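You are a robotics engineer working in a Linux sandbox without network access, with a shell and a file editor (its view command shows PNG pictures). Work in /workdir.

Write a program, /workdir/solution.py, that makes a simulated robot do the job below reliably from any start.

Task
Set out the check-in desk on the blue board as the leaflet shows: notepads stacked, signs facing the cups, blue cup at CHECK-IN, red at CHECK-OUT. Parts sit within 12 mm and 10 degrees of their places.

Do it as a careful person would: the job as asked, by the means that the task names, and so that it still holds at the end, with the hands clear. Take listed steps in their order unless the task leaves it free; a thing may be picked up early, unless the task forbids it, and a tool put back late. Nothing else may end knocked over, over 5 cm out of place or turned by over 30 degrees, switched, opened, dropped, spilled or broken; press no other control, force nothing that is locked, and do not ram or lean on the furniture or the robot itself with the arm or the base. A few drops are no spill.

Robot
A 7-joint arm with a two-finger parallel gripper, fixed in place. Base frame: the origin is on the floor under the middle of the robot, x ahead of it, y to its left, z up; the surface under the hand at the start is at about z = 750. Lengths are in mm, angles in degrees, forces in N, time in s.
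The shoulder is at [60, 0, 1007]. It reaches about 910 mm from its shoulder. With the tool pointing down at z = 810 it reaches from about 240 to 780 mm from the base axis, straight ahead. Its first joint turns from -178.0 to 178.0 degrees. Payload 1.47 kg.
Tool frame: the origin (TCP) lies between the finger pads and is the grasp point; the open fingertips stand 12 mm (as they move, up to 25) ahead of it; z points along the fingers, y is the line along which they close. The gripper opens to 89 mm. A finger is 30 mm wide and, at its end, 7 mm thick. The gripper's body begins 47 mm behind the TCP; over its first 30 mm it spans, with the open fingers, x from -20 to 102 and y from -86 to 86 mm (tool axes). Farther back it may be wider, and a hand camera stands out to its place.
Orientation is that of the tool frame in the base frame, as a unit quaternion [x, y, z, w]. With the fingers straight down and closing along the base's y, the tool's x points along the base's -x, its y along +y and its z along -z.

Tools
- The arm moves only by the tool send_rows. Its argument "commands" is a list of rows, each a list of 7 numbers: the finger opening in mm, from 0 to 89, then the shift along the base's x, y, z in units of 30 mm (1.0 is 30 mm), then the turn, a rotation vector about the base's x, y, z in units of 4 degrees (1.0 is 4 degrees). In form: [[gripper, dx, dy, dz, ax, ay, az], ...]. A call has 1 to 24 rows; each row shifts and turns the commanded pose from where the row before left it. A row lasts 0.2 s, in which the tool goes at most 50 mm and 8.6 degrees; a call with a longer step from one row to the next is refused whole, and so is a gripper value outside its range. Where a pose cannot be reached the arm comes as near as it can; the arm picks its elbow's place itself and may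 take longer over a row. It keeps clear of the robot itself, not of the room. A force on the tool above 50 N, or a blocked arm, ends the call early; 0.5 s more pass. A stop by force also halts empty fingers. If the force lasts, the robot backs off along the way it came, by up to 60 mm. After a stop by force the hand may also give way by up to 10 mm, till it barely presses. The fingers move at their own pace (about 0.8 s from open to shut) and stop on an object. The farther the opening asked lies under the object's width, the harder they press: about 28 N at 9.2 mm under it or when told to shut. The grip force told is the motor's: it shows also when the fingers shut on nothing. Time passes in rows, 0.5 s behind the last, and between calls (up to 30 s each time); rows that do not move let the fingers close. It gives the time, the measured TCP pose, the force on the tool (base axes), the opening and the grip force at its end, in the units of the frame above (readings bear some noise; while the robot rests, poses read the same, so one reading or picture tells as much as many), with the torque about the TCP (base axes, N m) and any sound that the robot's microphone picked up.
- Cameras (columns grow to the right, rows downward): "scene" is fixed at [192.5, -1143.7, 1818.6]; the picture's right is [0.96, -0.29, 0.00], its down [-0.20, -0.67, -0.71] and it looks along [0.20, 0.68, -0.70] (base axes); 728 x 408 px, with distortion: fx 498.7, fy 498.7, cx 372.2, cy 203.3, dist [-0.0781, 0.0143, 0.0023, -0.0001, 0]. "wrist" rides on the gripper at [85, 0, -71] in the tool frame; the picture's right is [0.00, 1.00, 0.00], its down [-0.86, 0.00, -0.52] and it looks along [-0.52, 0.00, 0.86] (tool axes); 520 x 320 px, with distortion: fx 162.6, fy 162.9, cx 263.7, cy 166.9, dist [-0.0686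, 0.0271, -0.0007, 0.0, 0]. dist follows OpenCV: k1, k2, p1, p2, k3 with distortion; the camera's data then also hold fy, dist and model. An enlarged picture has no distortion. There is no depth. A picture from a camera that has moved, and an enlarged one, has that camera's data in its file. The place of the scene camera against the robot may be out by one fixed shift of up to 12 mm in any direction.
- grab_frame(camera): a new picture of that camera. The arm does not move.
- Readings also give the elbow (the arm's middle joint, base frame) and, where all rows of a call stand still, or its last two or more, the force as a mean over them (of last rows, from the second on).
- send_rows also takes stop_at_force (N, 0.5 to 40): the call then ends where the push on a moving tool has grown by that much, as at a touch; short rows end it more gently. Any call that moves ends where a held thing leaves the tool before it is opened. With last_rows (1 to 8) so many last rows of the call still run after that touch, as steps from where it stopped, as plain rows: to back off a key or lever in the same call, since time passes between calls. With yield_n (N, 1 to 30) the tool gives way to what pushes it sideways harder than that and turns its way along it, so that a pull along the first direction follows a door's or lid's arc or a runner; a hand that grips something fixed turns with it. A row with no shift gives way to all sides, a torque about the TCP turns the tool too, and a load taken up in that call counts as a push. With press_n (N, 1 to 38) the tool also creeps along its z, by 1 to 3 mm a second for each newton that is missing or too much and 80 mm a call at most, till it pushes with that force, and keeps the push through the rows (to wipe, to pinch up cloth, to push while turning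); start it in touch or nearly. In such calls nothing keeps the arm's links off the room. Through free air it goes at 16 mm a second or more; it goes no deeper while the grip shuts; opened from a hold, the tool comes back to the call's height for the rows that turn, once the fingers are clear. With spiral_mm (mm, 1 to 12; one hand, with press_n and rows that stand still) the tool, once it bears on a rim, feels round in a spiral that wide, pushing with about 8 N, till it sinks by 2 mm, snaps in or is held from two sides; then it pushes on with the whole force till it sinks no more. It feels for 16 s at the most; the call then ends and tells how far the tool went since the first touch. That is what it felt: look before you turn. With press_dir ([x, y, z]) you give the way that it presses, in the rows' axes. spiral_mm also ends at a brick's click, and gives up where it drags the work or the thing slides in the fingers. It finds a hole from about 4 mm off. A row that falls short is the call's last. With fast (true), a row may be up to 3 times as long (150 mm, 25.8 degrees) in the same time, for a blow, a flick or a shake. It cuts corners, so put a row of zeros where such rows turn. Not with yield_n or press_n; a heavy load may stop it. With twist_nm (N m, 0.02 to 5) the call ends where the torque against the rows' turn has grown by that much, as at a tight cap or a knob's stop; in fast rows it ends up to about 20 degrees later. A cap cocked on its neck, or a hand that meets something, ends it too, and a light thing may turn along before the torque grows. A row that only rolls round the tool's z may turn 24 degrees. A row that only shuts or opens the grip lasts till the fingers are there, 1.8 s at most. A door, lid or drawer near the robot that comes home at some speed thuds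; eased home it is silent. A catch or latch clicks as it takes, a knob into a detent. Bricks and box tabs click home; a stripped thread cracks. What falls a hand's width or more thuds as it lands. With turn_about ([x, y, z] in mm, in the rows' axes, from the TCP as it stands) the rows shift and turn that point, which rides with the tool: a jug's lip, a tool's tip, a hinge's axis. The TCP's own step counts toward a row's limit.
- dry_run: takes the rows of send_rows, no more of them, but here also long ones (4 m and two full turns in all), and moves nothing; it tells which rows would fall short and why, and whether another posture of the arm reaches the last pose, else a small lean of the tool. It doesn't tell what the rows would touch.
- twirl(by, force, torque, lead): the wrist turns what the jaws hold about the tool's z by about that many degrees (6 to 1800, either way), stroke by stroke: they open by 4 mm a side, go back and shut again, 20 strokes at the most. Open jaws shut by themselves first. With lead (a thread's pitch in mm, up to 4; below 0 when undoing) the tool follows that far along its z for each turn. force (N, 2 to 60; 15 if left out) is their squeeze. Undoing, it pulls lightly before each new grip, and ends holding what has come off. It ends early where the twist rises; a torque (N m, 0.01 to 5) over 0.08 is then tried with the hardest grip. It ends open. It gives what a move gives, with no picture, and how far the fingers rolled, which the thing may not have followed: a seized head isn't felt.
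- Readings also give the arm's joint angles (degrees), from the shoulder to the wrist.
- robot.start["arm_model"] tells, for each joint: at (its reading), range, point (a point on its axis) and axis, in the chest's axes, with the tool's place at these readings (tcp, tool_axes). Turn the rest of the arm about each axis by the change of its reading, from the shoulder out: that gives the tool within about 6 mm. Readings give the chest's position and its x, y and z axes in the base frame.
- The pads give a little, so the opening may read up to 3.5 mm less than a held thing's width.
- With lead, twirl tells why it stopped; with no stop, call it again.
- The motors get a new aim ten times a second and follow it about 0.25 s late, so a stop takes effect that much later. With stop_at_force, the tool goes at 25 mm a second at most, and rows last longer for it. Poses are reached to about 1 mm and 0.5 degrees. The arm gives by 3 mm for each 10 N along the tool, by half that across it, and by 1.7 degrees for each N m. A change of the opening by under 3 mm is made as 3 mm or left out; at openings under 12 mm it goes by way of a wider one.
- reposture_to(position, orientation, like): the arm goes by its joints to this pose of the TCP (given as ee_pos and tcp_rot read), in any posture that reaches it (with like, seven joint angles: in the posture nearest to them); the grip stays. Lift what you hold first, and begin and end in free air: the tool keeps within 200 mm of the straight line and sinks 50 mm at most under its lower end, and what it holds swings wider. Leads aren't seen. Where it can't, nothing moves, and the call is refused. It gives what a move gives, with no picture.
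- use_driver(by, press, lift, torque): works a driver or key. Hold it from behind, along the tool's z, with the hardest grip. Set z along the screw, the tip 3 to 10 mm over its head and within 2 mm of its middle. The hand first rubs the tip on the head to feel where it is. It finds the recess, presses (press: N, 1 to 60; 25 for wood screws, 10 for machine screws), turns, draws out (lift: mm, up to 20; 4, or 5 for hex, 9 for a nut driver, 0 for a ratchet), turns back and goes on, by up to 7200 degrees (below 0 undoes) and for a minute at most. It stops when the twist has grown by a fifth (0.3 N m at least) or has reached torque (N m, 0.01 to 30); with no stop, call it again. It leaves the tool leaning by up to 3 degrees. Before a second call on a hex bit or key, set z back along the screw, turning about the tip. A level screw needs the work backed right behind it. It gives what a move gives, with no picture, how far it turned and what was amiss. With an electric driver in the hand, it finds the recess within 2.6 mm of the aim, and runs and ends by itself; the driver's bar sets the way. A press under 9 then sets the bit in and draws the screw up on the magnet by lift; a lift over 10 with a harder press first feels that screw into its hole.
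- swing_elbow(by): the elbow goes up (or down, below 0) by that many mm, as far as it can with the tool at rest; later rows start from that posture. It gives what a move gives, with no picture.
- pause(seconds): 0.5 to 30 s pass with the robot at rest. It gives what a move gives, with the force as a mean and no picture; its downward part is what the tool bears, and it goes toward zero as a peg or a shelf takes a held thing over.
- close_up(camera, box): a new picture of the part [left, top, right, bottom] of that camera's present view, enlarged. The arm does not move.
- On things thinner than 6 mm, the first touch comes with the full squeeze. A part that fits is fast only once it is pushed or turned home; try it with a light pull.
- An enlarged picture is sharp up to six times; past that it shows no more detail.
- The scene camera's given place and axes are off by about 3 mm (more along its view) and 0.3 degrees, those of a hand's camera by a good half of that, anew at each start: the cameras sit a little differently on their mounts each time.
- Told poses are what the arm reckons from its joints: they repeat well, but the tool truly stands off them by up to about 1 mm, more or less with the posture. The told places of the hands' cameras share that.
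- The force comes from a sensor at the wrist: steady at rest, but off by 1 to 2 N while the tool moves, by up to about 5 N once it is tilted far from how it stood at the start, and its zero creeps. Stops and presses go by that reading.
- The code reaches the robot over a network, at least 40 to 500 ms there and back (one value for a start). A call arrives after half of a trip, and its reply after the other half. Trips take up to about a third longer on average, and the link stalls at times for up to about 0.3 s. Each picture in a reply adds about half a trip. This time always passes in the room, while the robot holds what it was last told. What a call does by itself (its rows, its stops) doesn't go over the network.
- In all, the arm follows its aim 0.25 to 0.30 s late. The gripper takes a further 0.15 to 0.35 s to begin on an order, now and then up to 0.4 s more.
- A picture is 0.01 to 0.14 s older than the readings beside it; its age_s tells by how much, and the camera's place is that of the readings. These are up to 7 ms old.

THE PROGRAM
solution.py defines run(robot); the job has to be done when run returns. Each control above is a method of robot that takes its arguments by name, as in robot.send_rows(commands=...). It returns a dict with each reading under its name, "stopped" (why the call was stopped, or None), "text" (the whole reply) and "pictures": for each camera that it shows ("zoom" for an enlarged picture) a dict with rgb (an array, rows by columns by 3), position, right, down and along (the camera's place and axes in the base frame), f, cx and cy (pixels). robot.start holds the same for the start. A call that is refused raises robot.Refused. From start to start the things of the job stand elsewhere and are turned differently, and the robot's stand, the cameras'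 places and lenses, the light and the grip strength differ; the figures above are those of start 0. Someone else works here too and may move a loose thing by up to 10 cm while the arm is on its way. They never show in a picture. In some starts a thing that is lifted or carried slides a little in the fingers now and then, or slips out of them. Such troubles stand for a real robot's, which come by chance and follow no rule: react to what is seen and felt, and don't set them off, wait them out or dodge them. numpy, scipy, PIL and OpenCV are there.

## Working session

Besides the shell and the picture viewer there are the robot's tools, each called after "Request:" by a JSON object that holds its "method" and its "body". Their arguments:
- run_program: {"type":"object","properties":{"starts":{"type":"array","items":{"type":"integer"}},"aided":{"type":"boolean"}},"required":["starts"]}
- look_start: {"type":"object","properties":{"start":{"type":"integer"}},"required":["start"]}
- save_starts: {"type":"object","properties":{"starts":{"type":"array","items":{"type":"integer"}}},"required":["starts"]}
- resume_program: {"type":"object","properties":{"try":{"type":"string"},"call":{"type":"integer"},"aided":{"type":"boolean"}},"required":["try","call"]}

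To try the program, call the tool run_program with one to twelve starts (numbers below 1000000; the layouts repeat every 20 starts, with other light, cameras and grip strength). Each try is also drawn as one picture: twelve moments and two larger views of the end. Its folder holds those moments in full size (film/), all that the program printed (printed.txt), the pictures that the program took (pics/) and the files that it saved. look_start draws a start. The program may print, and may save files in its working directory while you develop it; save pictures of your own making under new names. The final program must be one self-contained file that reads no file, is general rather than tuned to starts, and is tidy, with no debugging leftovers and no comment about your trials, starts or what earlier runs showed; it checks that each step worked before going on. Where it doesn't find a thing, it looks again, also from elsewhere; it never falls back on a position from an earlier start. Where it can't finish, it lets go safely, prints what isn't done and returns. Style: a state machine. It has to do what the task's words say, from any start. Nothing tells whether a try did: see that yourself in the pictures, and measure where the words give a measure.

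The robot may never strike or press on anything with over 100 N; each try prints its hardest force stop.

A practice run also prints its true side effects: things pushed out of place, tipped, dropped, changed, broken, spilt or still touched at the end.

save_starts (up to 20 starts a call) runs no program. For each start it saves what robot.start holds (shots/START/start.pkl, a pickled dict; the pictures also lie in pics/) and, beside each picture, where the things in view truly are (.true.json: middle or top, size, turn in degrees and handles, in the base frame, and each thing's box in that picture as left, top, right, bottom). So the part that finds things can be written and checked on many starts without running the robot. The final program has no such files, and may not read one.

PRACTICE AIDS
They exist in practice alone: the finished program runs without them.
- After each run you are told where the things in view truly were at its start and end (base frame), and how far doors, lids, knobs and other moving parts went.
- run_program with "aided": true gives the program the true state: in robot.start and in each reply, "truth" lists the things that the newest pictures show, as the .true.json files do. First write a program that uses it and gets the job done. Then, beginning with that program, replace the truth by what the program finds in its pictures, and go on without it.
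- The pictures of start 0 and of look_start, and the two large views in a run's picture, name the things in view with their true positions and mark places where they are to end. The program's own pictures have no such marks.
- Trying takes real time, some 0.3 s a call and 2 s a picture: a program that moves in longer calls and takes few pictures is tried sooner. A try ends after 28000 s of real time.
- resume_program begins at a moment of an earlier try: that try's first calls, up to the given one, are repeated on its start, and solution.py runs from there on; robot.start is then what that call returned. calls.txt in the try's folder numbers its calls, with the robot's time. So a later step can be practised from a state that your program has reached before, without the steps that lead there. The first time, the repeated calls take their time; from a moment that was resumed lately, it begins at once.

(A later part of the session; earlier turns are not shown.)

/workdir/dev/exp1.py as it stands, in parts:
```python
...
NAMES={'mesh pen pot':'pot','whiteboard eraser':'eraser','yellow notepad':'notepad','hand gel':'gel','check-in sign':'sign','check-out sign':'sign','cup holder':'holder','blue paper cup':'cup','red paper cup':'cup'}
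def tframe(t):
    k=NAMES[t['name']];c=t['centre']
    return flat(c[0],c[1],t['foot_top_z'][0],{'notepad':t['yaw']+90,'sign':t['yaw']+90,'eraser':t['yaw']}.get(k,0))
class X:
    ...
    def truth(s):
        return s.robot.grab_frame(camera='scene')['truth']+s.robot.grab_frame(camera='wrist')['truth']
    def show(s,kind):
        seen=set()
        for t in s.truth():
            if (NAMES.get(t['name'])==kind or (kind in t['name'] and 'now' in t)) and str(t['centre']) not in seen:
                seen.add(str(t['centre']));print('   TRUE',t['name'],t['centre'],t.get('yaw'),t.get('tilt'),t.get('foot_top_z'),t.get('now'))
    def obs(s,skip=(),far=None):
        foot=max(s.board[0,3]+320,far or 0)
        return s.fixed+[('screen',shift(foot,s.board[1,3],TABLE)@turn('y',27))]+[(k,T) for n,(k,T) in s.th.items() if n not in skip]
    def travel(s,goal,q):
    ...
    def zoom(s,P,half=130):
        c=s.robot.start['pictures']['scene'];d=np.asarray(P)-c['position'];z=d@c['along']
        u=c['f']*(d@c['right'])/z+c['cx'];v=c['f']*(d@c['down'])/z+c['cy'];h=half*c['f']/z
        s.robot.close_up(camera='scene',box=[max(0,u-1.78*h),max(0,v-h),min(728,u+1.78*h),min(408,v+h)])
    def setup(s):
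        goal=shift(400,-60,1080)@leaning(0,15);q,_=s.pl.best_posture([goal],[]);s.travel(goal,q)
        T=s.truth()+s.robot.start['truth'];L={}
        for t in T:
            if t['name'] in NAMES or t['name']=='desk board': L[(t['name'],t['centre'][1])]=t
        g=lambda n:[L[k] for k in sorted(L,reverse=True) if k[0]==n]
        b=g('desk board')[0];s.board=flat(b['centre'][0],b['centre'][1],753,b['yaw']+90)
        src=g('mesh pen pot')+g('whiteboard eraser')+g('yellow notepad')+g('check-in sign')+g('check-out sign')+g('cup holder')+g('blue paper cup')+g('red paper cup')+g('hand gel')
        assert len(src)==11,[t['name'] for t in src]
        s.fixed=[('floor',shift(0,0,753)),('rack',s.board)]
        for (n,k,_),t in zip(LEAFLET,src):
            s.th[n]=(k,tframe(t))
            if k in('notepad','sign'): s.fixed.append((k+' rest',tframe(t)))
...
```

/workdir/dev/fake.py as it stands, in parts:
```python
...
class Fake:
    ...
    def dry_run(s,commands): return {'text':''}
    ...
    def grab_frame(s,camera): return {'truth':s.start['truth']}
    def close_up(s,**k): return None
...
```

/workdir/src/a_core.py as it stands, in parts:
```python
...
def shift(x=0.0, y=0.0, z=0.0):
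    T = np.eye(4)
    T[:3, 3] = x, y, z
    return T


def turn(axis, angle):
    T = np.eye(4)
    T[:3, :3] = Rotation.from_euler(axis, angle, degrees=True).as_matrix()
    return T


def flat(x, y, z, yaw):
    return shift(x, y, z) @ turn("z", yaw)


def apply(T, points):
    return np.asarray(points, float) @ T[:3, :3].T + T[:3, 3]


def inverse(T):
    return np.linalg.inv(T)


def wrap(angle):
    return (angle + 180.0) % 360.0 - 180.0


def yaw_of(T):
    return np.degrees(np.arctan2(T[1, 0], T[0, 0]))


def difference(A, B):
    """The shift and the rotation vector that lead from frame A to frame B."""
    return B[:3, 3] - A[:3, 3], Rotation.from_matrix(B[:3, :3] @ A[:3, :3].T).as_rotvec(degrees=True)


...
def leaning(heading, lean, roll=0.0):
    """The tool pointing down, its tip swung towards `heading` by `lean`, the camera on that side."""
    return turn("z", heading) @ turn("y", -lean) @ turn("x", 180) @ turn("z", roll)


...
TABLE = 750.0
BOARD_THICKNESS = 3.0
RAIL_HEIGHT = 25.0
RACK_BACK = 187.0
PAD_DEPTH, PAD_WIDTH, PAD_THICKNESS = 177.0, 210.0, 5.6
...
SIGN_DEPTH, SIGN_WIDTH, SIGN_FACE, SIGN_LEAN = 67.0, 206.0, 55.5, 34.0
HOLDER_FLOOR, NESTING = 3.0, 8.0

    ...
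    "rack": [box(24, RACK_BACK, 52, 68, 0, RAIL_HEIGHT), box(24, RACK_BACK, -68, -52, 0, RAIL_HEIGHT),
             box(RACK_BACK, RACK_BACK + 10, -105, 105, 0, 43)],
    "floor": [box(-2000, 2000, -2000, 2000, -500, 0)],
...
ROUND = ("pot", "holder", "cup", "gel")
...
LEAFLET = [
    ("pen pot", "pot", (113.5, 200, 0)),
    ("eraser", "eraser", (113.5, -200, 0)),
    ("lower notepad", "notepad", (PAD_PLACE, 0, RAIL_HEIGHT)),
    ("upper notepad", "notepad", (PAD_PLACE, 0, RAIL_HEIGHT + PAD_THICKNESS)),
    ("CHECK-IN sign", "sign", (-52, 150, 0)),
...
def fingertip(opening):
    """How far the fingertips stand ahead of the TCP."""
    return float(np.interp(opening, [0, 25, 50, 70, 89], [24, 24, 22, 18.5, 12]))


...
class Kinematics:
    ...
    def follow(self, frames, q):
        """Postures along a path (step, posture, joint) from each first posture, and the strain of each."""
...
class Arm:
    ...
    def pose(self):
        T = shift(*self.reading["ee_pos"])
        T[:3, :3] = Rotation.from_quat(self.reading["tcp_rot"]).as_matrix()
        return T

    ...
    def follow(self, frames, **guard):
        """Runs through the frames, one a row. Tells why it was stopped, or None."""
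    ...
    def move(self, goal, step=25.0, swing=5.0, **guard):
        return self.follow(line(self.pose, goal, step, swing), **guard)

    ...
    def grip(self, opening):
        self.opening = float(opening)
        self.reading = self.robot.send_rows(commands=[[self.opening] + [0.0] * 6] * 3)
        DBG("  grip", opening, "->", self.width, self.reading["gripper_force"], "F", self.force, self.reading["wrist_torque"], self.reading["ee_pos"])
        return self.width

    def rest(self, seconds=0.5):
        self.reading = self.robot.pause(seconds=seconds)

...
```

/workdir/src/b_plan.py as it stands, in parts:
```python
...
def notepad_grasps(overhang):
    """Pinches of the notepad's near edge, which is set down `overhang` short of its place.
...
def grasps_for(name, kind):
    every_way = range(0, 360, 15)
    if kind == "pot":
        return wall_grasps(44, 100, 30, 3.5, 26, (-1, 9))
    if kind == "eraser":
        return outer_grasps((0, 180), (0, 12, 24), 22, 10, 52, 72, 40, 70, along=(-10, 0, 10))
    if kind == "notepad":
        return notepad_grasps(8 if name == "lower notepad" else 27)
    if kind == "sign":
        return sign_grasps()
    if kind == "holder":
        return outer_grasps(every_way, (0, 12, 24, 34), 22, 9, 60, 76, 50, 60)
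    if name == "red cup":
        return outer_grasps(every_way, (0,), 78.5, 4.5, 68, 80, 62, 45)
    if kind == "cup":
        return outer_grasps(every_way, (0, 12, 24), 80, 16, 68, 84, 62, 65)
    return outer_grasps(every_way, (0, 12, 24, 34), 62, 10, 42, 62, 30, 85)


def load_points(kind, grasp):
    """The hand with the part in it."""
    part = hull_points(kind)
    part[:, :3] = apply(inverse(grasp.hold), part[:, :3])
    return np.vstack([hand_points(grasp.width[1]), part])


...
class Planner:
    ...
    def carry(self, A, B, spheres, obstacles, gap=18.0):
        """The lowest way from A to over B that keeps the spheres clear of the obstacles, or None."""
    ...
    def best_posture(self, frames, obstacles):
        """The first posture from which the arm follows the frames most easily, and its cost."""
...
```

```bash
cd /workdir
awk '/== pen pot/,/== upper/' runs/008_start0/printed.txt | grep -v repo | cut -c1-150; awk '/== CHECK-IN sign/,/== CHECK-OUT sign/' runs/008_start0/printed.txt | grep -vE "repo|check-out" | cut -c1-150;  awk '/== blue cup/,/== hand gel/' runs/008_start0/printed.txt | grep -v repo | cut -c1-130
```

```text
== pen pot 5.0
  target [558.5 100.  753. ]
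  plans 1 [(0.2, 0.0, 26, [-0.03, -0.05, -1.0], [22.0, 38.0, 94.0], 56, [-39.0, 32.0, -1.0, 81.0, -3.0, 66.0, -8.0])]
  grip 26 -> 25.9 0.1 F [ 0.3 -0.1  0. ] [0.01, 0.04, 0.0] [400.1, -59.2, 1080.3]
  travel 0 0
  at [ 530.8 -408.2  919. ] err [-0.6 -1.7 -0.1] [ 0.1 -0.1  0.1] F [ 0.1 -0.1  0.1] w 25.9 q [-40  32   0  81  -3  66  -9]
  DRY every row is in reach
  at [ 530.8 -408.2  844. ] err [-0.1  0.2 -0.4] [-0.3  0.1  0.1] F [0.1 0.1 0.3] w 25.9 q [-39  36  -1  87  -4  56  -8]
  grip 0 -> 6.1 26.7 F [0.3 0.2 0.4] [0.03, -0.01, 0.0] [530.8, -407.9, 843.7]
  at [ 530.8 -407.9  863.7] err [ 0.2  0.  -0.2] [-0.1  0.  -0. ] F [ 0.1 -0.2 -0.6] w 6.1 q [-39  35  -1  86  -4  59  -8]
  lifted [ 0.  -0.2 -0.5] [0.04, 0.0, -0.01] 6.1
   TRUE mesh pen pot [510.0, -445.0, 820.0] -98.0 1 [770.0, 871.0] None
  at [539.3 139.2 913.3] err [-0.7 -0.3  0. ] [-0.2  0.1  0.2] F [ 0.2 -0.2 -0.3] w 6.1 q [ -4   9  22 116  -8  56  -3]
   TRUE mesh pen pot [558.0, 101.0, 870.0] -41.0 1 [820.0, 921.0] None
  at [539.3 139.2 862. ] err [ 0.6 -0.3  0.1] [0.2 0.  0.1] F [ 0.1 -0.1 -0.7] w 6.1 q [ -6  14  24 119 -12  48   0]
stopped: stopped in row 6: the force on the tool changed by as much as was asked; the commanded pose now lies on the row's line, as far along as the t
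   TRUE mesh pen pot [558.0, 102.0, 806.0] -41.0 0 [756.0, 857.0] None
  grip 26 -> 25.9 0.0 F [-0.1 -0.1  0.2] [0.02, -0.02, 0.0] [539.2, 139.9, 849.6]
  at [539.3 139.2 922. ] err [-0.6  0.1  0.1] [0.2 0.  0.1] F [ 0.4 -0.1  0.1] w 25.9 q [ -6   8  25 115  -8  57  -4]
   TRUE mesh pen pot [558.0, 102.0, 806.0] -41.0 0 [756.0, 856.0] None
== eraser 39.3
  target [ 558.5 -300.   753. ]
  plans 1 [(0.6, 0.0, 72, [0.0, -0.0, -1.0], [0.0, 0.0, 34.0], 0, [30.0, 21.0, -1.0, 110.0, 1.0, 50.0, 30.0])]
  grip 72 -> 72.4 0.0 F [ 0.3 -0.2  0.1] [0.03, 0.04, 0.01] [538.8, 139.3, 921.9]
  travel 0 100
  at [535.  257.  853.6] err [-0.4 -0.2 -0. ] [ 0.1 -0.  -0.1] F [0.2 0.1 0.1] w 72.4 q [ 28  21   0 110   0  50  31]
  DRY every row is in reach
  at [535.  257.  783.6] err [ 0.6 -0.5  0.2] [-0.5  0.1  0.4] F [ 0.  -0.2  0.3] w 72.4 q [ 28  28   0 111  -1  41  31]
  grip 40 -> 51.8 27.9 F [ 0.3 -0.2  0.9] [0.06, 0.01, 0.0] [535.7, 256.5, 784.3]
  at [535.7 256.5 804.3] err [-0.1  0.3 -0.2] [-0.1  0.   0. ] F [ 0.2 -0.1 -0.6] w 51.8 q [ 28  26   0 111  -1  44  31]
  lifted [ 0.2 -0.1 -0.6] [0.0, 0.02, 0.01] 51.8
   TRUE whiteboard eraser [535.0, 257.0, 789.0] -2.0 0 [769.0, 808.0] None
  at [ 558.5 -300.   913.8] err [-0.2 -0.1  0.4] [ 0.  -0.1 -0.1] F [ 0.2  0.1 -0.3] w 51.8 q [-18  25 -15  94   7  62 -36]
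   TRUE whiteboard eraser [558.0, -300.0, 899.0] 0.0 0 [880.0, 918.0] None
  at [ 558.5 -300.   801.6] err [-0.7 -0.3 -0.2] [ 0.1 -0.  -0.1] F [ 0.3  0.  -0.5] w 51.8 q [-18  34 -15 100  11  48 -38]
stopped: stopped in row 5: the force on the tool changed by as much as was asked; the commanded pose now lies on the row's line, as far along as the t
   TRUE whiteboard eraser [559.0, -300.0, 775.0] 0.0 0 [756.0, 794.0] None
  grip 72 -> 72.0 0.0 F [ 0.  -0.1  0.1] [0.01, 0.0, 0.0] [558.9, -299.5, 790.3]
  at [ 558.5 -300.   856.6] err [-0.1  0.   0.2] [ 0.  -0.  -0.1] F [ 0.1 -0.1  0. ] w 72.0 q [-18  29 -16  98   9  55 -37]
   TRUE whiteboard eraser [559.0, -300.0, 775.0] 0.0 0 [756.0, 794.0] None
== lower notepad 70.9
  target [ 543.5 -100.   778. ]
  plans 8 [(8.6, 5.6, 28, [0.88, -0.47, -0.0], [-92.0, 2.0, 3.0], 0, [98.0, 29.0, -1.0, 120.0, -42.0, 90.0, 56.0])]
  grip 28 -> 27.7 0.0 F [ 0.1 -0.1 -0.1] [0.01, 0.0, 0.0] [558.4, -300.0, 856.7]
  travel 160 100
  at [ 558.4 -300.  1016.7] err [-0.1 -0.4  0.6] [-0.  -0.1  0. ] F [0.1 0.  0. ] w 27.7 q [-18  22 -17  81   6  78 -35]
  at [184.1 331.  825.6] err [ 0.1  0.  -0.3] [-0.4  0.3 -0.2] F [ 0.5 -0.1  0. ] w 27.7 q [ 95  29   3 120 -43  91  56]
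  DRY every row is in reach
  at [233.9 326.6 800.6] err [ 0.3  0.1 -0.2] [0.1 0.1 0.3] F [ 0.2 -0.1  0. ] w 27.7 q [ 91  31   0 122 -49  85  56]
  at [233.2 326.7 824.4] err [0.4 0.1 0.5] [ 0.1 -0.1 -0. ] F [ 0.7  0.  -0.5] w 27.7 q [ 97  36  -3 119 -50  94  63]
   TRUE yellow notepad [325.0, 317.0, 800.0] -95.0 8 [786.0, 814.0] None
   TRUE yellow notepad [335.0, -530.0, 792.0] -93.0 0 [790.0, 795.0] None
   TRUE left notepad cover [325.0, 316.0, 803.0] None None None -0.0
  grip 0 -> 6.1 27.8 F [ 0.6 -0.1  0. ] [-0.02, 0.05, -0.03] [233.6, 326.8, 824.7]
  at [233.6 326.8 844.7] err [ 0.1  0.5 -0.3] [ 0.1  0.1 -0. ] F [ 0.4  0.  -1.2] w 6.1 q [ 97  33  -3 120 -50  96  62]
  lifted [ 0.5  0.1 -1.2] [-0.01, 0.08, -0.04] 6.1
   TRUE yellow notepad [326.0, 317.0, 824.0] -95.0 12 [802.0, 845.0] None
   TRUE yellow notepad [335.0, -530.0, 792.0] -93.0 0 [790.0, 795.0] None
   TRUE left notepad cover [327.0, 316.0, 827.0] None None None -0.0
  at [447.8 -98.  914.3] err [-0.2 -1.  -0.2] [ 0.  -0.2 -0.2] F [ 0.4  0.4 -0.8] w 6.1 q [  39  -28  -48  174 -152   65   54]
   TRUE yellow notepad [541.0, -102.0, 894.0] -90.0 12 [872.0, 916.0] None
   TRUE yellow notepad [335.0, -530.0, 792.0] -93.0 0 [790.0, 795.0] None
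   TRUE left notepad cover [542.0, -102.0, 897.0] None None None -0.0
  at [447.8 -98.  833.3] err [ 0.7 -0.1  0.2] [-0.   0.2  0.1] F [ 0.7  0.2 -0.9] w 6.1 q [  53   11  -47  168 -145   72   89]
  at [447.8 -98.  817.3] err [-0.1 -0.1  0.6] [ 0.1 -0.3  0. ] F [-0.1 -0.3  0.8] w 6.1 q [  54   20  -44  167 -142   72   96]
   TRUE yellow notepad [542.0, -100.0, 799.0] -90.0 11 [780.0, 819.0] None
   TRUE yellow notepad [335.0, -530.0, 792.0] -93.0 0 [790.0, 795.0] None
   TRUE left notepad cover [542.0, -101.0, 802.0] None None None -0.0
  grip 26 -> 25.9 0.5 F [ 0.3 -0.1 -0.5] [0.0, 0.01, -0.01] [447.7, -98.1, 817.9]
  at [451.2 -98.  789.9] err [-0.2  0.4  0.3] [-0.2 -0.4  0.1] F [ 0.6 -0.1  0.1] w 25.9 q [  51   10  -51  160 -146   45   72]
   TRUE yellow notepad [542.0, -100.0, 782.0] -90.0 0 [780.0, 785.0] None
   TRUE yellow notepad [335.0, -530.0, 792.0] -93.0 0 [790.0, 795.0] None
   TRUE left notepad cover [542.0, -101.0, 785.0] None None None -0.0
  at [413.2 -98.  801.9] err [ 0.5 -1.2 -0.7] [-0.  0.  0.] F [0.6 0.  0. ] w 25.9 q [  49   -4  -54  169 -146   50   60]
   TRUE yellow notepad [542.0, -100.0, 782.0] -90.0 0 [780.0, 785.0] None
   TRUE yellow notepad [335.0, -530.0, 792.0] -93.0 0 [790.0, 795.0] None
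   TRUE left notepad cover [542.0, -101.0, 785.0] None None None -0.0
   TRUE right notepad cover [335.0, -531.0, 795.0] None None None -0.0
  grip 70 -> 69.1 0.2 F [ 1.6 -0.5  1.5] [0.01, 0.0, -0.02] [414.1, -99.3, 801.4]
  travel 0 50
  at [ 420.  -100.   853.5] err [-0.9  0.1 -0.3] [-0.1 -0.3  0.1] F [0.2 0.2 0.2] w 69.5 q [-14  -8  -1 147   0  41 -15]
  at [ 420.  -100.   793.5] err [-0.4 -0.1  0.1] [ 0.   0.1 -0.1] F [ 0.4 -0.2  0.2] w 69.5 q [-14   1  -1 149   0  30 -15]
stopped: stopped in row 8: the force on the tool changed by as much as was asked; the commanded pose now lies on the row's line, as far along as the t
   TRUE yellow notepad [542.0, -100.0, 782.0] -90.0 0 [780.0, 785.0] None
   TRUE yellow notepad [335.0, -530.0, 792.0] -93.0 0 [790.0, 795.0] None
   TRUE left notepad cover [542.0, -101.0, 785.0] None None None -0.0
   TRUE right notepad cover [335.0, -531.0, 795.0] None None None -0.0
  at [428.6 -99.9 793.5] err [-0.3 -0.7 -0.3] [0. 0. 0.] F [0.2 0.  0.1] w 69.5 q [-14   3  -1 147   0  31 -15]
  at [ 428.3 -100.6  863.2] err [-0.1  0.3  0.2] [0. 0. 0.] F [0.2 0.  0. ] w 69.5 q [-14  -7  -1 144   0  44 -15]
   TRUE yellow notepad [542.0, -100.0, 782.0] -90.0 0 [780.0, 785.0] None
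   TRUE yellow notepad [335.0, -530.0, 792.0] -93.0 0 [790.0, 795.0] None
   TRUE left notepad cover [542.0, -101.0, 785.0] None None None -0.0
   TRUE right notepad cover [335.0, -531.0, 795.0] None None None -0.0
== upper notepad 134.5
== CHECK-IN sign 194.4
  target [393.  50. 753.]
  plans 3 [(23.1, 9.9, np.float64(77.86337105672763), [-0.4, 0.71, -0.59], [-3.0, 14.0, 45.0], 0, [-40.0, 60.0, 1.0, 51.0, 48.0, 52.0, -82.0])]
  grip 77.86337105672763 -> 77.8 0.0 F [0.1 0.1 0. ] [-0.01, 0.01, 0.0] [427.9, -100.1, 869.3]
  travel 0 50
  at [ 740.3 -418.   889.8] err [-0.2  0.3 -0.1] [ 0.2 -0.1  0.2] F [ 0.3  0.  -0.1] w 77.8 q [-40  60   2  51  47  52 -82]
  DRY every row is in reach
  at [ 740.3 -418.   824.8] err [ 0.   0.4 -0. ] [ 0.2 -0.1  0.2] F [ 0.2 -0.1 -0.1] w 77.8 q [-41  66   4  51  48  47 -86]
  grip 0 -> 0.7 23.2 F [ 0.3  0.1 -0.2] [-0.02, 0.0, 0.0] [740.2, -417.8, 824.9]
  at [ 740.2 -417.8  844.9] err [ 0.1 -0.5  0. ] [ 0.1 -0.1  0. ] F [ 0.4 -0.2 -0.3] w 0.7 q [-41  64   3  52  48  48 -84]
  lifted [ 0.3  0.  -0.4] [0.0, 0.0, 0.01] 0.7
   TRUE check-in sign [736.0, -450.0, 802.0] -163.0 27 [785.0, 819.0] None
   TRUE check-in sign face [728.0, -422.0, 815.0] None None None 5.2
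  at [390.2  63.7 965. ] err [-0.2  0.1 -0.7] [ 0.3 -0.3  0.1] F [0.  0.1 0.1] w 0.7 q [ -30    2   15  124   36   96 -101]
   TRUE check-in sign [389.0, 52.0, 909.0] -90.0 8 [902.0, 916.0] None
   TRUE check-in sign face [371.0, 51.0, 936.0] None None None 6.2
  at [390.2  63.7 813.4] err [-0.6  0.5 -0. ] [-0.2  0.1  0.1] F [0.1 0.1 0.3] w 0.7 q [ -27   20   14  130   34   75 -110]
stopped: stopped in row 4: the force on the tool changed by as much as was asked; the commanded pose now lies on the row's line, as far along as the t
   TRUE check-in sign [390.0, 51.0, 756.0] -91.0 0 [756.0, 757.0] None
   TRUE check-in sign face [372.0, 52.0, 779.0] None None None -2.3
   TRUE check-in sign face [372.0, 51.0, 779.0] None None None -2.3
  grip 20 -> 20.2 0.0 F [0.  0.2 0.1] [-0.05, -0.02, 0.0] [390.6, 63.9, 806.6]
  at [426.5  63.7 852.3] err [-0.3 -0.3 -0.6] [-0.   0.1  0.1] F [-0.2  0.   0. ] w 20.2 q [ -27   20   15  122   34   81 -105]
   TRUE check-in sign [390.0, 51.0, 756.0] -90.0 0 [756.0, 757.0] None
   TRUE check-in sign face [372.0, 51.0, 779.0] None None None -1.6
== CHECK-OUT sign 228.8
== blue cup 331.4
  target [302.5  50.  756. ]
  plans 3 [(2.2, 0.0, 84, [0.0, -0.0, -1.0], [-0.0, 0.0, 83.0], 1, [11.0, 42.0, -1.0, 69.0, 1.0, 70.0, -4.0])]
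  grip 84 -> 83.5 0.1 F [ 0.2 -0.1 -0.1] [0.02, 0.02, -0.01] [300.3, -248.8, 845.8]
  travel 0 0
  at [706.  123.  897.8] err [ 0.5  0.6 -0.6] [-0.   0.2 -0.1] F [ 0.  -0.1  0.1] w 83.5 q [11 42  0 68  0 70 -4]
  DRY every row is in reach
  at [706.  123.  832.8] err [-0.8  0.5 -0.4] [-0.2 -0.4  0.4] F [ 0.2 -0.2  0.3] w 83.5 q [11 45  0 75 -1 60 -4]
  grip 62 -> 62.6 2.8 F [-0.1  0.   1.6] [0.01, 0.01, 0.0] [705.4, 123.6, 833.6]
  at [705.4 123.6 853.6] err [ 0.   0.1 -1.2] [0. 0. 0.] F [ 0.1 -0.1 -0.2] w 62.3 q [11 43  0 74 -1 63 -4]
  lifted [ 0.1 -0.1 -0.2] [0.02, 0.0, 0.0] 62.3
   TRUE blue paper cup [706.0, 124.0, 809.0] -88.0 0 [769.0, 849.0] None
   TRUE red paper cup [706.0, 124.0, 817.0] -88.0 0 [777.0, 858.0] None
  at [302.5  50.  962.3] err [-0.4 -0.6  0.5] [ 0.1  0.2 -0.2] F [ 0.4  0.  -0.1] w 62.3 q [ 10 -47   1 155   1  72  -5]
   TRUE blue paper cup [302.0, 50.0, 919.0] -87.0 1 [879.0, 960.0] None
   TRUE red paper cup [302.0, 50.0, 928.0] -87.0 1 [887.0, 968.0] None
  at [302.5  50.  853.8] err [0.1 0.3 0.4] [-0.1 -0.  -0. ] F [-0.2 -0.1 -0.2] w 62.3 q [ 10 -37   2 169   1  48  -5]
stopped: stopped in row 6: the held thing left the tool; the commanded pose is now the measured one [303.6, 50.2, 839.0] [ 0.1 -0.
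   TRUE blue paper cup [303.0, 50.0, 800.0] -86.0 0 [760.0, 840.0] None
   TRUE red paper cup [303.0, 50.0, 809.0] -85.0 0 [768.0, 849.0] None
   TRUE red paper cup [303.0, 50.0, 808.0] -85.0 0 [768.0, 849.0] None
  grip 84 -> 83.5 0.0 F [0.2 0.  0. ] [0.01, 0.02, 0.01] [303.3, 50.1, 838.9]
  at [302.5  50.  903.8] err [-0.1  0.2  0.4] [-0.1 -0.  -0.2] F [ 0.2  0.1 -0.2] w 83.5 q [ 10 -44   1 164   1  60  -5]
   TRUE blue paper cup [303.0, 50.0, 800.0] -86.0 0 [760.0, 840.0] None
   TRUE red paper cup [303.0, 50.0, 808.0] -85.0 0 [768.0, 848.0] None
== red cup 364.5
  target [ 302.5 -250.   756. ]
  plans 1 [(0.1, 0.0, 80, [0.0, -0.0, -1.0], [-0.0, 0.0, 93.0], -58, [11.0, -43.0, 1.0, 164.0, 1.0, 59.0, -4.0])]
  grip 80 -> 79.6 0.2 F [ 0.2  0.1 -0.3] [-0.01, 0.01, 0.0] [302.4, 50.3, 904.3]
  travel 0 0
  at [302.5  50.  901.8] err [-1.  -0.4  0.2] [-0.1 -0.1  0.1] F [0.2 0.1 0.1] w 79.6 q [ 10 -44   2 164   1  60  -4]
  DRY every row is in reach
  at [302.5  50.  856.8] err [ 0.   0.2 -0.1] [0.1 0.4 0.1] F [0.2 0.2 0.1] w 79.6 q [ 10 -37   2 169   1  49  -5]
  grip 62 -> 62.3 2.2 F [-0.4  0.   4.8] [-0.02, -0.01, 0.0] [303.5, 50.3, 857.0]
  at [303.5  50.3 877. ] err [-0.7 -0.2 -0.4] [0. 0. 0.] F [ 0.  -0.1  0. ] w 61.9 q [ 10 -40   1 167   1  54  -5]
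  lifted [ 0.   0.  -0.1] [0.01, -0.02, -0.01] 61.9
   TRUE blue paper cup [303.0, 51.0, 800.0] -86.0 0 [760.0, 840.0] None
   TRUE red paper cup [303.0, 50.0, 828.0] -86.0 0 [788.0, 868.0] None
  at [ 302.5 -250.   956.4] err [0.3 0.2 0. ] [ 0. -0.  0.] F [0.1 0.2 0. ] w 61.9 q [-22 -25 -22 141 -10  63   6]
   TRUE blue paper cup [303.0, 51.0, 800.0] -86.0 0 [760.0, 840.0] None
   TRUE red paper cup [303.0, -250.0, 908.0] -144.0 0 [867.0, 948.0] None
  at [ 302.5 -250.   863.8] err [-0.2  0.   0. ] [ 0.  -0.   0.1] F [ 0.   0.  -0.1] w 61.9 q [-21 -16 -25 150  -9  44   4]
  at [ 302.5 -250.   847.8] err [-0.2 -0.4  0.4] [ 0.  -0.   0.1] F [ 0.1 -0.2  1. ] w 61.9 q [-21 -13 -26 151  -9  41   3]
   TRUE blue paper cup [303.0, 51.0, 800.0] -86.0 0 [760.0, 840.0] None
   TRUE red paper cup [303.0, -251.0, 800.0] -144.0 0 [760.0, 840.0] None
  grip 80 -> 79.9 0.1 F [0.  0.1 0.1] [-0.01, -0.02, 0.0] [302.3, -250.3, 848.2]
  at [ 302.5 -250.   893.8] err [-0.3  0.8  0. ] [0.  0.1 0.1] F [ 0.1 -0.1 -0.1] w 79.9 q [-22 -20 -24 148 -10  51   5]
   TRUE blue paper cup [303.0, 51.0, 800.0] -86.0 0 [760.0, 840.0] None
   TRUE red paper cup [303.0, -251.0, 800.0] -144.0 0 [760.0, 840.0] None
== hand gel 391.2
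```

```bash
cd /workdir
python3 - <<'EOF'
p='/workdir/src/a_core.py';s=open(p).read()
s=s.replace('BOARD_THICKNESS = 3.0','BOARD_THICKNESS = 6.0').replace('RAIL_HEIGHT = 25.0','RAIL_HEIGHT = 24.0').replace('RACK_BACK = 187.0','RACK_BACK = 185.5').replace('HOLDER_FLOOR, NESTING = 3.0, 8.0','HOLDER_FLOOR, NESTING = 4.0, 8.3').replace('-105, 105, 0, 43)','-105, 105, 0, 40)')
open(p,'w').write(s)
p='/workdir/src/b_plan.py';s=open(p).read()
s=s.replace('notepad_grasps(8 if name == "lower notepad" else 27)','notepad_grasps(16 if name == "lower notepad" else 32)')
open(p,'w').write(s)
p='/workdir/dev/exp1.py';s=open(p).read()
i=s.index('    def setup(');s=s[:i]+'''    def rec(s,tag,r,key):
        s.log.append(dict(tag=tag,pic=r['pictures'][key],truth=r.get('truth'),tool=s.arm.pose,width=s.arm.width,time=s.arm.reading['time']))
    def wzoom(s,tag,P,half):
        r=s.robot.grab_frame(camera='wrist');s.rec(tag+':wide',r,'wrist');c=r['pictures']['wrist']
        d=np.asarray(P)-c['position'];z=d@c['along'];x,y=(d@c['right'])/z,(d@c['down'])/z;g=1-0.0686*(x*x+y*y)+0.0271*(x*x+y*y)**2
        u=c['f']*x*g+c['cx'];v=c['f']*y*g+c['cy'];h=min(159,half*c['f']/z)
        u=np.clip(u,1.62*h,520-1.62*h);v=np.clip(v,h,320-h)
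        s.rec(tag+':zoom',s.robot.close_up(camera='wrist',box=[u-1.62*h,v-h,u+1.62*h,v+h]),'zoom')
    def survey(s,tag):
        for k,(bearing,r,z,lean) in enumerate([(-50,330,1080,35),(-8,300,1090,40),(35,330,1080,35),(-8,560,1050,15)]):
            goal=shift(60)@turn('z',bearing)@shift(r,0,z)@leaning(0,lean);q,_=s.pl.best_posture([goal],[]);s.travel(goal,q);s.arm.rest()
            s.rec(f'{tag}{k}:wide',s.robot.grab_frame(camera='wrist'),'wrist')
            for x in (0,120,240): s.rec(f'{tag}{k}:tile',s.robot.close_up(camera='wrist',box=[x,25,x+280,197]),'zoom')
            s.rec(f'{tag}{k}:scene',s.robot.grab_frame(camera='scene'),'scene')
    def setup(s):
        s.log=[];s.survey('survey')
        T=sum([e['truth'] for e in s.log[-5:]],[])+s.truth();L={}
        for t in T:
            if t['name'] in NAMES or t['name']=='desk board': L[(t['name'],t['centre'][1])]=t
        for t in sum([e['truth'] for e in s.log],[])+s.robot.start['truth']:
            if (t['name'] in NAMES or t['name']=='desk board') and sum(k[0]==t['name'] for k in L)<(2 if t['name'] in('yellow notepad','cup holder') else 1): L[(t['name'],t['centre'][1])]=t
        g=lambda n:[L[k] for k in sorted(L,reverse=True) if k[0]==n]
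        b=g('desk board')[0];s.board=flat(b['centre'][0],b['centre'][1],756,b['yaw']+90)
        src=g('mesh pen pot')+g('whiteboard eraser')+g('yellow notepad')+g('check-in sign')+g('check-out sign')+g('cup holder')+g('blue paper cup')+g('red paper cup')+g('hand gel')
        assert len(src)==11,[t['name'] for t in src]
        s.fixed=[('floor',shift(0,0,756)),('rack',s.board)];s.tn={}
        for (n,k,_),t in zip(LEAFLET,src):
            s.th[n]=(k,tframe(t));s.tn[n]=t['name']
            if k in('notepad','sign'): s.fixed.append((k+' rest',tframe(t)))
    def true(s,n,near,T=None):
        c=[t for t in (T or s.truth()) if t['name']==s.tn[n]]
        return min(c,key=lambda t:np.linalg.norm(np.array(t['centre'])-near)) if c else None
    def inhand(s,tag,n):
        t=s.true(n,s.arm.pose[:3,3])
        if t: print('  INHAND',tag,n,np.round(apply(inverse(s.arm.pose),t['centre'])),'yaw',round(wrap(t['yaw']-yaw_of(s.arm.pose))),'tilt',t['tilt'],'c',t['centre'],'w',s.arm.width,s.arm.reading['gripper_force'])
    def moved(s,n,when):
        k,T=s.th[n];t=s.true(n,T[:3,3])
        if t and np.linalg.norm((tframe(t)-T)[:3,3])>5:
            print('  MOVED',when,n,T[:3,3],yaw_of(T),'->',t['centre'],yaw_of(tframe(t)),t['tilt'],'tool',s.arm.pose[:3,3],s.arm.reading['time']);s.th[n]=(k,tframe(t));return True
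    def simple(s,n,k,target):
        a=s.arm;s.moved(n,'before');source=s.th[n][1]
        skip=[n]+{'red cup':['blue cup','CHECK-IN holder'],'blue cup':['red cup']}.get(n,[])
        far=source[0,3]+45 if k in ROUND else None
        tskip=skip+({'red cup':['CHECK-OUT holder'],'blue cup':['CHECK-IN holder'],'upper notepad':['lower notepad']}.get(n,[]))
        way_obs=s.obs([n]+(['red cup'] if n=='blue cup' else []),far)
        so=[o for o in s.obs(skip,far) if not (k=='notepad' and o[0]=='notepad rest')]
        plans=s.pl.plans(k,source,target,grasps_for(n,k),so,[o for o in s.obs(tskip) if not (k=='notepad' and o[0]=='rack')],way_obs)
        plan=plans[0]
        g=plan.grasp;pick=source@g.way_in[1];goal=target@turn('z',plan.spin);place=goal@g.landing
        half={'notepad':130,'sign':110,'eraser':85}.get(k,70);mid=[0,0,{'pot':60,'cup':50,'gel':60}.get(k,15)]
        a.grip(g.opening);s.travel(source@g.way_in[0],plan.posture);s.wzoom('hover '+n,apply(source,mid),half)
        if s.moved(n,'at hover'): return s.simple(n,k,target)
        fr=[plan.frames[i] for i in np.linspace(0,len(plan.frames)-1,24).round().astype(int)]
        rows=[[g.opening,*(m/30).tolist(),*(w/4).tolist()] for m,w in (difference(A,B) for A,B in zip([a.pose]+fr,fr))]
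        print('  DRY',s.robot.dry_run(commands=rows)['text'])
        a.move(pick,10,stop_at_force=6)
        if s.moved(n,'at pick'):
            a.move(source@g.way_in[0]);return s.simple(n,k,target)
        for T in g.way_in[2:]: a.move(source@T,4,2)
        a.grip(g.squeeze)
        a.move(shift(0,0,20)@a.pose,5);s.inhand('lift',n)
        way=s.pl.carry(a.pose,place,load_points(k,g),way_obs)
        why=a.follow(way);s.inhand('over',n);s.wzoom('held '+n,apply(a.pose@inverse(g.hold),mid),half)
        if why:
            a.rest(1.5);s.inhand('DROPPED',n);s.zoom(a.pose[:3,3]-[0,0,60],200);a.move(shift(0,0,60)@a.pose);del s.th[n];return
        a.move(shift(0,0,15)@place);s.inhand('low',n);a.move(shift(0,0,-1)@place,4,stop_at_force=3)
        a.grip(g.release)
        for T in g.way_out: a.move(goal@T,5 if k=='notepad' else 15,2.5)
        s.th[n]=(k,target)
        if n=='blue cup': s.th['red cup']=(k,target@shift(0,0,NESTING))
        if k=='notepad':
            over=16 if n.startswith('lower') else 32
            P=target@shift(-PAD_DEPTH/2-15-over-12,0,-3+fingertip(70))@leaning(0,0)
            q,_=s.pl.best_posture([shift(0,0,100)@P],way_obs);s.travel(shift(0,0,100)@P,q);a.grip(70);s.wzoom('unpushed '+n,target[:3,3],130);s.show('notepad');a.move(shift(0,0,20)@P);a.move(P,10,stop_at_force=5)
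            a.move(shift(over+12+4)@P,4,stop_at_force=4)
            a.move(shift(-10)@a.pose,5);a.move(shift(0,0,100)@a.pose)
        s.wzoom('placed '+n,apply(target,mid),half)
        t=s.true(n,target[:3,3]+[0,0,3]);print('  PLACED',n,t and (np.round((tframe(t)-target)[:3,3]),t['yaw'],t['tilt']))
def run(robot):
    import pickle,traceback
    x=X(robot)
    try:
        x.setup()
        for n,k,p in LEAFLET:
            print('==',n,x.arm.reading['time']);target=x.board@shift(*p)
            x.simple(n,k,target)
        x.survey('final')
    except Exception: print(traceback.format_exc())
    pickle.dump(x.log,open('log.pkl','wb'))
    print('.'*3000)
'''
open(p,'w').write(s)
EOF
cat src/a_core.py src/b_plan.py dev/exp1.py > solution.py
```

```text
(no output)
```

Request:
{"method": "run_program", "body": {"starts": [1,2,12,19], "aided": true}}

```text
start 1: the program ran to its end; ended at 5 s after 3 calls; force stops 0; side effects: none; picture: runs/009_start1/film.png
truly, at the start (base frame, mm): mesh pen pot middle [538.0, -431.0, 800.0], turned -98.0 degrees; whiteboard eraser middle [530.0, 308.0, 769.0], turned -10.0 degrees; yellow notepad middle [330.0, 396.0, 792.0], turned -87.0 degrees; yellow notepad middle [335.0, -475.0, 792.0], turned -108.0 degrees; hand gel middle [691.0, -204.0, 802.0], turned -81.0 degrees; check-in sign middle [724.0, -413.0, 770.0], turned 178.0 degrees; check-out sign middle [725.0, 311.0, 770.0], turned 6.0 degrees; cup holder middle [721.0, 44.0, 765.0], turned -74.0 degrees; blue paper cup middle [723.0, 179.0, 790.0], turned -71.0 degrees; cup holder middle [714.0, -127.0, 765.0], turned -87.0 degrees; red paper cup middle [723.0, 179.0, 798.0], turned -71.0 degrees; left notepad cover middle [330.0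, 395.0, 795.0], turned to -0.0 degrees (shut 0.0, open 182.0); notepad rest middle [330.0, 396.0, 770.0], turned -87.0 degrees; check-out sign face middle [727.0, 293.0, 793.0], turned to -0.9 degrees (shut -55.0, open 60.0); sign rest middle [725.0, 311.0, 760.0], turned -175.0 degrees
truly, at the end (base frame, mm): mesh pen pot middle [538.0, -431.0, 800.0], turned -98.0 degrees; whiteboard eraser middle [530.0, 308.0, 769.0], turned -10.0 degrees; yellow notepad middle [330.0, 396.0, 792.0], turned -87.0 degrees; yellow notepad middle [335.0, -475.0, 792.0], turned -108.0 degrees; hand gel middle [691.0, -204.0, 802.0], turned -81.0 degrees; check-in sign middle [724.0, -413.0, 770.0], turned 178.0 degrees; check-out sign middle [725.0, 311.0, 770.0], turned 6.0 degrees; cup holder middle [721.0, 44.0, 765.0], turned -74.0 degrees; blue paper cup middle [723.0, 179.0, 790.0], turned -71.0 degrees; cup holder middle [714.0, -127.0, 765.0], turned -87.0 degrees; red paper cup middle [723.0, 179.0, 798.0], turned -71.0 degrees; desk board middle [445.0, -50.0, 773.0], turned -90.0 degrees
truly, parts that move: left notepad cover turns from 0 (shut) to 182 (open) degrees: -0 at the start, -0 to -0 on the way, -0 at the end; check-out sign face turns from -55 (shut) to 60 (open) degrees: -0.9 at the start, -0.9 to -0.9 on the way, -0.9 at the end
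................................................................................................................................................................................................................................................................................................................................................................................................................................................................................................................................................................................................................................................................................................................................................................................................................................................................................................................................................................................................................................................................................................................................................................................................................................................................................................................................................................................................................................................................................................................................................................................................................................................................................................................................................................................................................................................................................................................................................................................................................................................................................................................................................................................................................................................................................................................................................................................................................................................................................................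...................................................................................................

start 2: the program ran to its end; ended at 4 s after 3 calls; force stops 0; side effects: none; picture: runs/009_start2/film.png
truly, at the start (base frame, mm): mesh pen pot middle [521.0, -404.0, 800.0], turned -85.0 degrees; whiteboard eraser middle [536.0, 337.0, 769.0], turned 5.0 degrees; yellow notepad middle [330.0, 390.0, 792.0], turned -88.0 degrees; yellow notepad middle [328.0, -465.0, 792.0], turned -85.0 degrees; hand gel middle [705.0, -239.0, 802.0], turned -97.0 degrees; check-in sign middle [731.0, -405.0, 770.0], turned 162.0 degrees; check-out sign middle [745.0, 287.0, 770.0], turned 11.0 degrees; cup holder middle [702.0, 11.0, 765.0], turned -79.0 degrees; blue paper cup middle [715.0, 164.0, 790.0], turned -93.0 degrees; cup holder middle [715.0, -94.0, 765.0], turned -82.0 degrees; red paper cup middle [715.0, 164.0, 798.0], turned -93.0 degrees; desk board middle [445.0, -50.0, 773.0], turned -90.0 degrees; check-out sign face middle [748.0, 269.0, 793.0], turned to -0.9 degrees (shut -55.0, open 60.0); left notepad cover middle [330.0, 389.0, 795.0], turned to -0.0 degrees (shut 0.0, open 182.0); sign rest middle [745.0, 287.0, 760.0], turned -170.0 degrees
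truly, at the end (base frame, mm): mesh pen pot middle [521.0, -404.0, 800.0], turned -85.0 degrees; whiteboard eraser middle [536.0, 337.0, 769.0], turned 5.0 degrees; yellow notepad middle [330.0, 390.0, 792.0], turned -88.0 degrees; yellow notepad middle [328.0, -465.0, 792.0], turned -85.0 degrees; hand gel middle [705.0, -239.0, 802.0], turned -97.0 degrees; check-in sign middle [731.0, -405.0, 770.0], turned 162.0 degrees; check-out sign middle [745.0, 287.0, 770.0], turned 11.0 degrees; cup holder middle [702.0, 11.0, 765.0], turned -79.0 degrees; blue paper cup middle [715.0, 164.0, 790.0], turned -93.0 degrees; cup holder middle [715.0, -94.0, 765.0], turned -82.0 degrees; red paper cup middle [715.0, 164.0, 798.0], turned -93.0 degrees; desk board middle [445.0, -50.0, 773.0], turned -90.0 degrees; right notepad cover middle [328.0, -466.0, 795.0], turned to -0.0 degrees (shut 0.0, open 182.0)
truly, parts that move: check-out sign face turns from -55 (shut) to 60 (open) degrees: -0.9 at the start, -0.9 to -0.9 on the way, -0.9 at the end; left notepad cover turns from 0 (shut) to 182 (open) degrees: -0 at the start, -0 to -0 on the way, -0 at the end; right notepad cover turns from 0 (shut) to 182 (open) degrees: -0 at the start, -0 to -0 on the way, -0 at the end
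................................................................................................................................................................................................................................................................................................................................................................................................................................................................................................................................................................................................................................................................................................................................................................................................................................................................................................................................................................................................................................................................................................................................................................................................................................................................................................................................................................................................................................................................................................................................................................................................................................................................................................................................................................................................................................................................................................................................................................................................................................................................................................................................................................................................................................................................................................................................................................................................................................................................................................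...................................................................................................

start 12: the program ran to its end; ended at 4 s after 3 calls; force stops 0; side effects: none; picture: runs/009_start12/film.png
truly, at the start (base frame, mm): mesh pen pot middle [497.0, -548.0, 800.0], turned -91.0 degrees; whiteboard eraser middle [523.0, 154.0, 769.0], turned 11.0 degrees; yellow notepad middle [340.0, 229.0, 792.0], turned -87.0 degrees; yellow notepad middle [342.0, -604.0, 792.0], turned -88.0 degrees; hand gel middle [738.0, -390.0, 802.0], turned -68.0 degrees; check-in sign middle [717.0, -565.0, 770.0], turned -176.0 degrees; check-out sign middle [718.0, 153.0, 770.0], turned -3.0 degrees; cup holder middle [728.0, -147.0, 765.0], turned -110.0 degrees; blue paper cup middle [735.0, -26.0, 790.0], turned -96.0 degrees; cup holder middle [740.0, -255.0, 765.0], turned -109.0 degrees; red paper cup middle [735.0, -26.0, 798.0], turned -96.0 degrees; desk board middle [445.0, -200.0, 773.0], turned -90.0 degrees; check-out sign face middle [716.0, 135.0, 793.0], turned to -0.9 degrees (shut -55.0, open 60.0); desk leaflet middle [912.0, -224.0, 883.0], turned -92.0 degrees
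truly, at the end (base frame, mm): mesh pen pot middle [497.0, -548.0, 800.0], turned -91.0 degrees; whiteboard eraser middle [523.0, 154.0, 769.0], turned 11.0 degrees; yellow notepad middle [340.0, 229.0, 792.0], turned -87.0 degrees; yellow notepad middle [342.0, -604.0, 792.0], turned -88.0 degrees; hand gel middle [738.0, -390.0, 802.0], turned -68.0 degrees; check-in sign middle [717.0, -565.0, 770.0], turned -176.0 degrees; check-out sign middle [718.0, 153.0, 770.0], turned -3.0 degrees; cup holder middle [728.0, -147.0, 765.0], turned -110.0 degrees; blue paper cup middle [735.0, -26.0, 790.0], turned -96.0 degrees; cup holder middle [740.0, -255.0, 765.0], turned -109.0 degrees; red paper cup middle [735.0, -26.0, 798.0], turned -96.0 degrees; desk board middle [445.0, -200.0, 773.0], turned -90.0 degrees
truly, parts that move: check-out sign face turns from -55 (shut) to 60 (open) degrees: -0.9 at the start, -0.9 to -0.9 on the way, -0.9 at the end
................................................................................................................................................................................................................................................................................................................................................................................................................................................................................................................................................................................................................................................................................................................................................................................................................................................................................................................................................................................................................................................................................................................................................................................................................................................................................................................................................................................................................................................................................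...................................................................................................................................................................................................................................................................................................................................................................................................................................................................................................................................................................................................................................................................................................................................................................................................................................................................................................................................................................................................................................................................................................................

start 19: the program ran to its end; ended at 3 s after 3 calls; force stops 0; side effects: none; picture: runs/009_start19/film.png
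truly, at the start (base frame, mm): mesh pen pot middle [527.0, -370.0, 800.0], turned -90.0 degrees; whiteboard eraser middle [527.0, 373.0, 769.0], turned 11.0 degrees; yellow notepad middle [331.0, 400.0, 792.0], turned -90.0 degrees; yellow notepad middle [362.0, -441.0, 792.0], turned -85.0 degrees; hand gel middle [741.0, -179.0, 802.0], turned -115.0 degrees; check-in sign middle [702.0, -337.0, 770.0], turned 175.0 degrees; check-out sign middle [736.0, 342.0, 770.0], turned 2.0 degrees; cup holder middle [728.0, 71.0, 765.0], turned -98.0 degrees; blue paper cup middle [732.0, 219.0, 790.0], turned -104.0 degrees; cup holder middle [707.0, -60.0, 765.0], turned -61.0 degrees; red paper cup middle [732.0, 219.0, 798.0], turned -104.0 degrees; desk board middle [445.0, 0.0, 773.0], turned -90.0 degrees; left notepad cover middle [331.0, 399.0, 795.0], turned to -0.0 degrees (shut 0.0, open 182.0)
truly, at the end (base frame, mm): mesh pen pot middle [527.0, -370.0, 800.0], turned -90.0 degrees; whiteboard eraser middle [527.0, 373.0, 769.0], turned 11.0 degrees; yellow notepad middle [331.0, 400.0, 792.0], turned -90.0 degrees; yellow notepad middle [362.0, -441.0, 792.0], turned -85.0 degrees; hand gel middle [741.0, -179.0, 802.0], turned -115.0 degrees; check-in sign middle [702.0, -337.0, 770.0], turned 175.0 degrees; check-out sign middle [736.0, 342.0, 770.0], turned 2.0 degrees; cup holder middle [728.0, 71.0, 765.0], turned -98.0 degrees; blue paper cup middle [732.0, 219.0, 790.0], turned -104.0 degrees; cup holder middle [707.0, -60.0, 765.0], turned -61.0 degrees; red paper cup middle [732.0, 219.0, 798.0], turned -104.0 degrees; desk board middle [445.0, 0.0, 773.0], turned -90.0 degrees; right notepad cover middle [362.0, -442.0, 795.0], turned to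 -0.0 degrees (shut 0.0, open 182.0)
truly, parts that move: left notepad cover turns from 0 (shut) to 182 (open) degrees: -0 at the start, -0 to -0 on the way, -0 at the end; right notepad cover turns from 0 (shut) to 182 (open) degrees: -0 at the start, -0 to -0 on the way, -0 at the end
.............................................................................................................................................................................................................................................................................................................................................................................................................................................................................................................................................................................................................................................................................................................................................................................................................................................................................................................................................................................................................................................................................................................................................................................................................................................................................................................................................................................................................................................................................................................................................................................................................................................................................................................................................................................................................................................................................................................................................................................................................................................................................................................................................................................................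......................................................................................................................................................................................................................................................................................................................................................................................................
```

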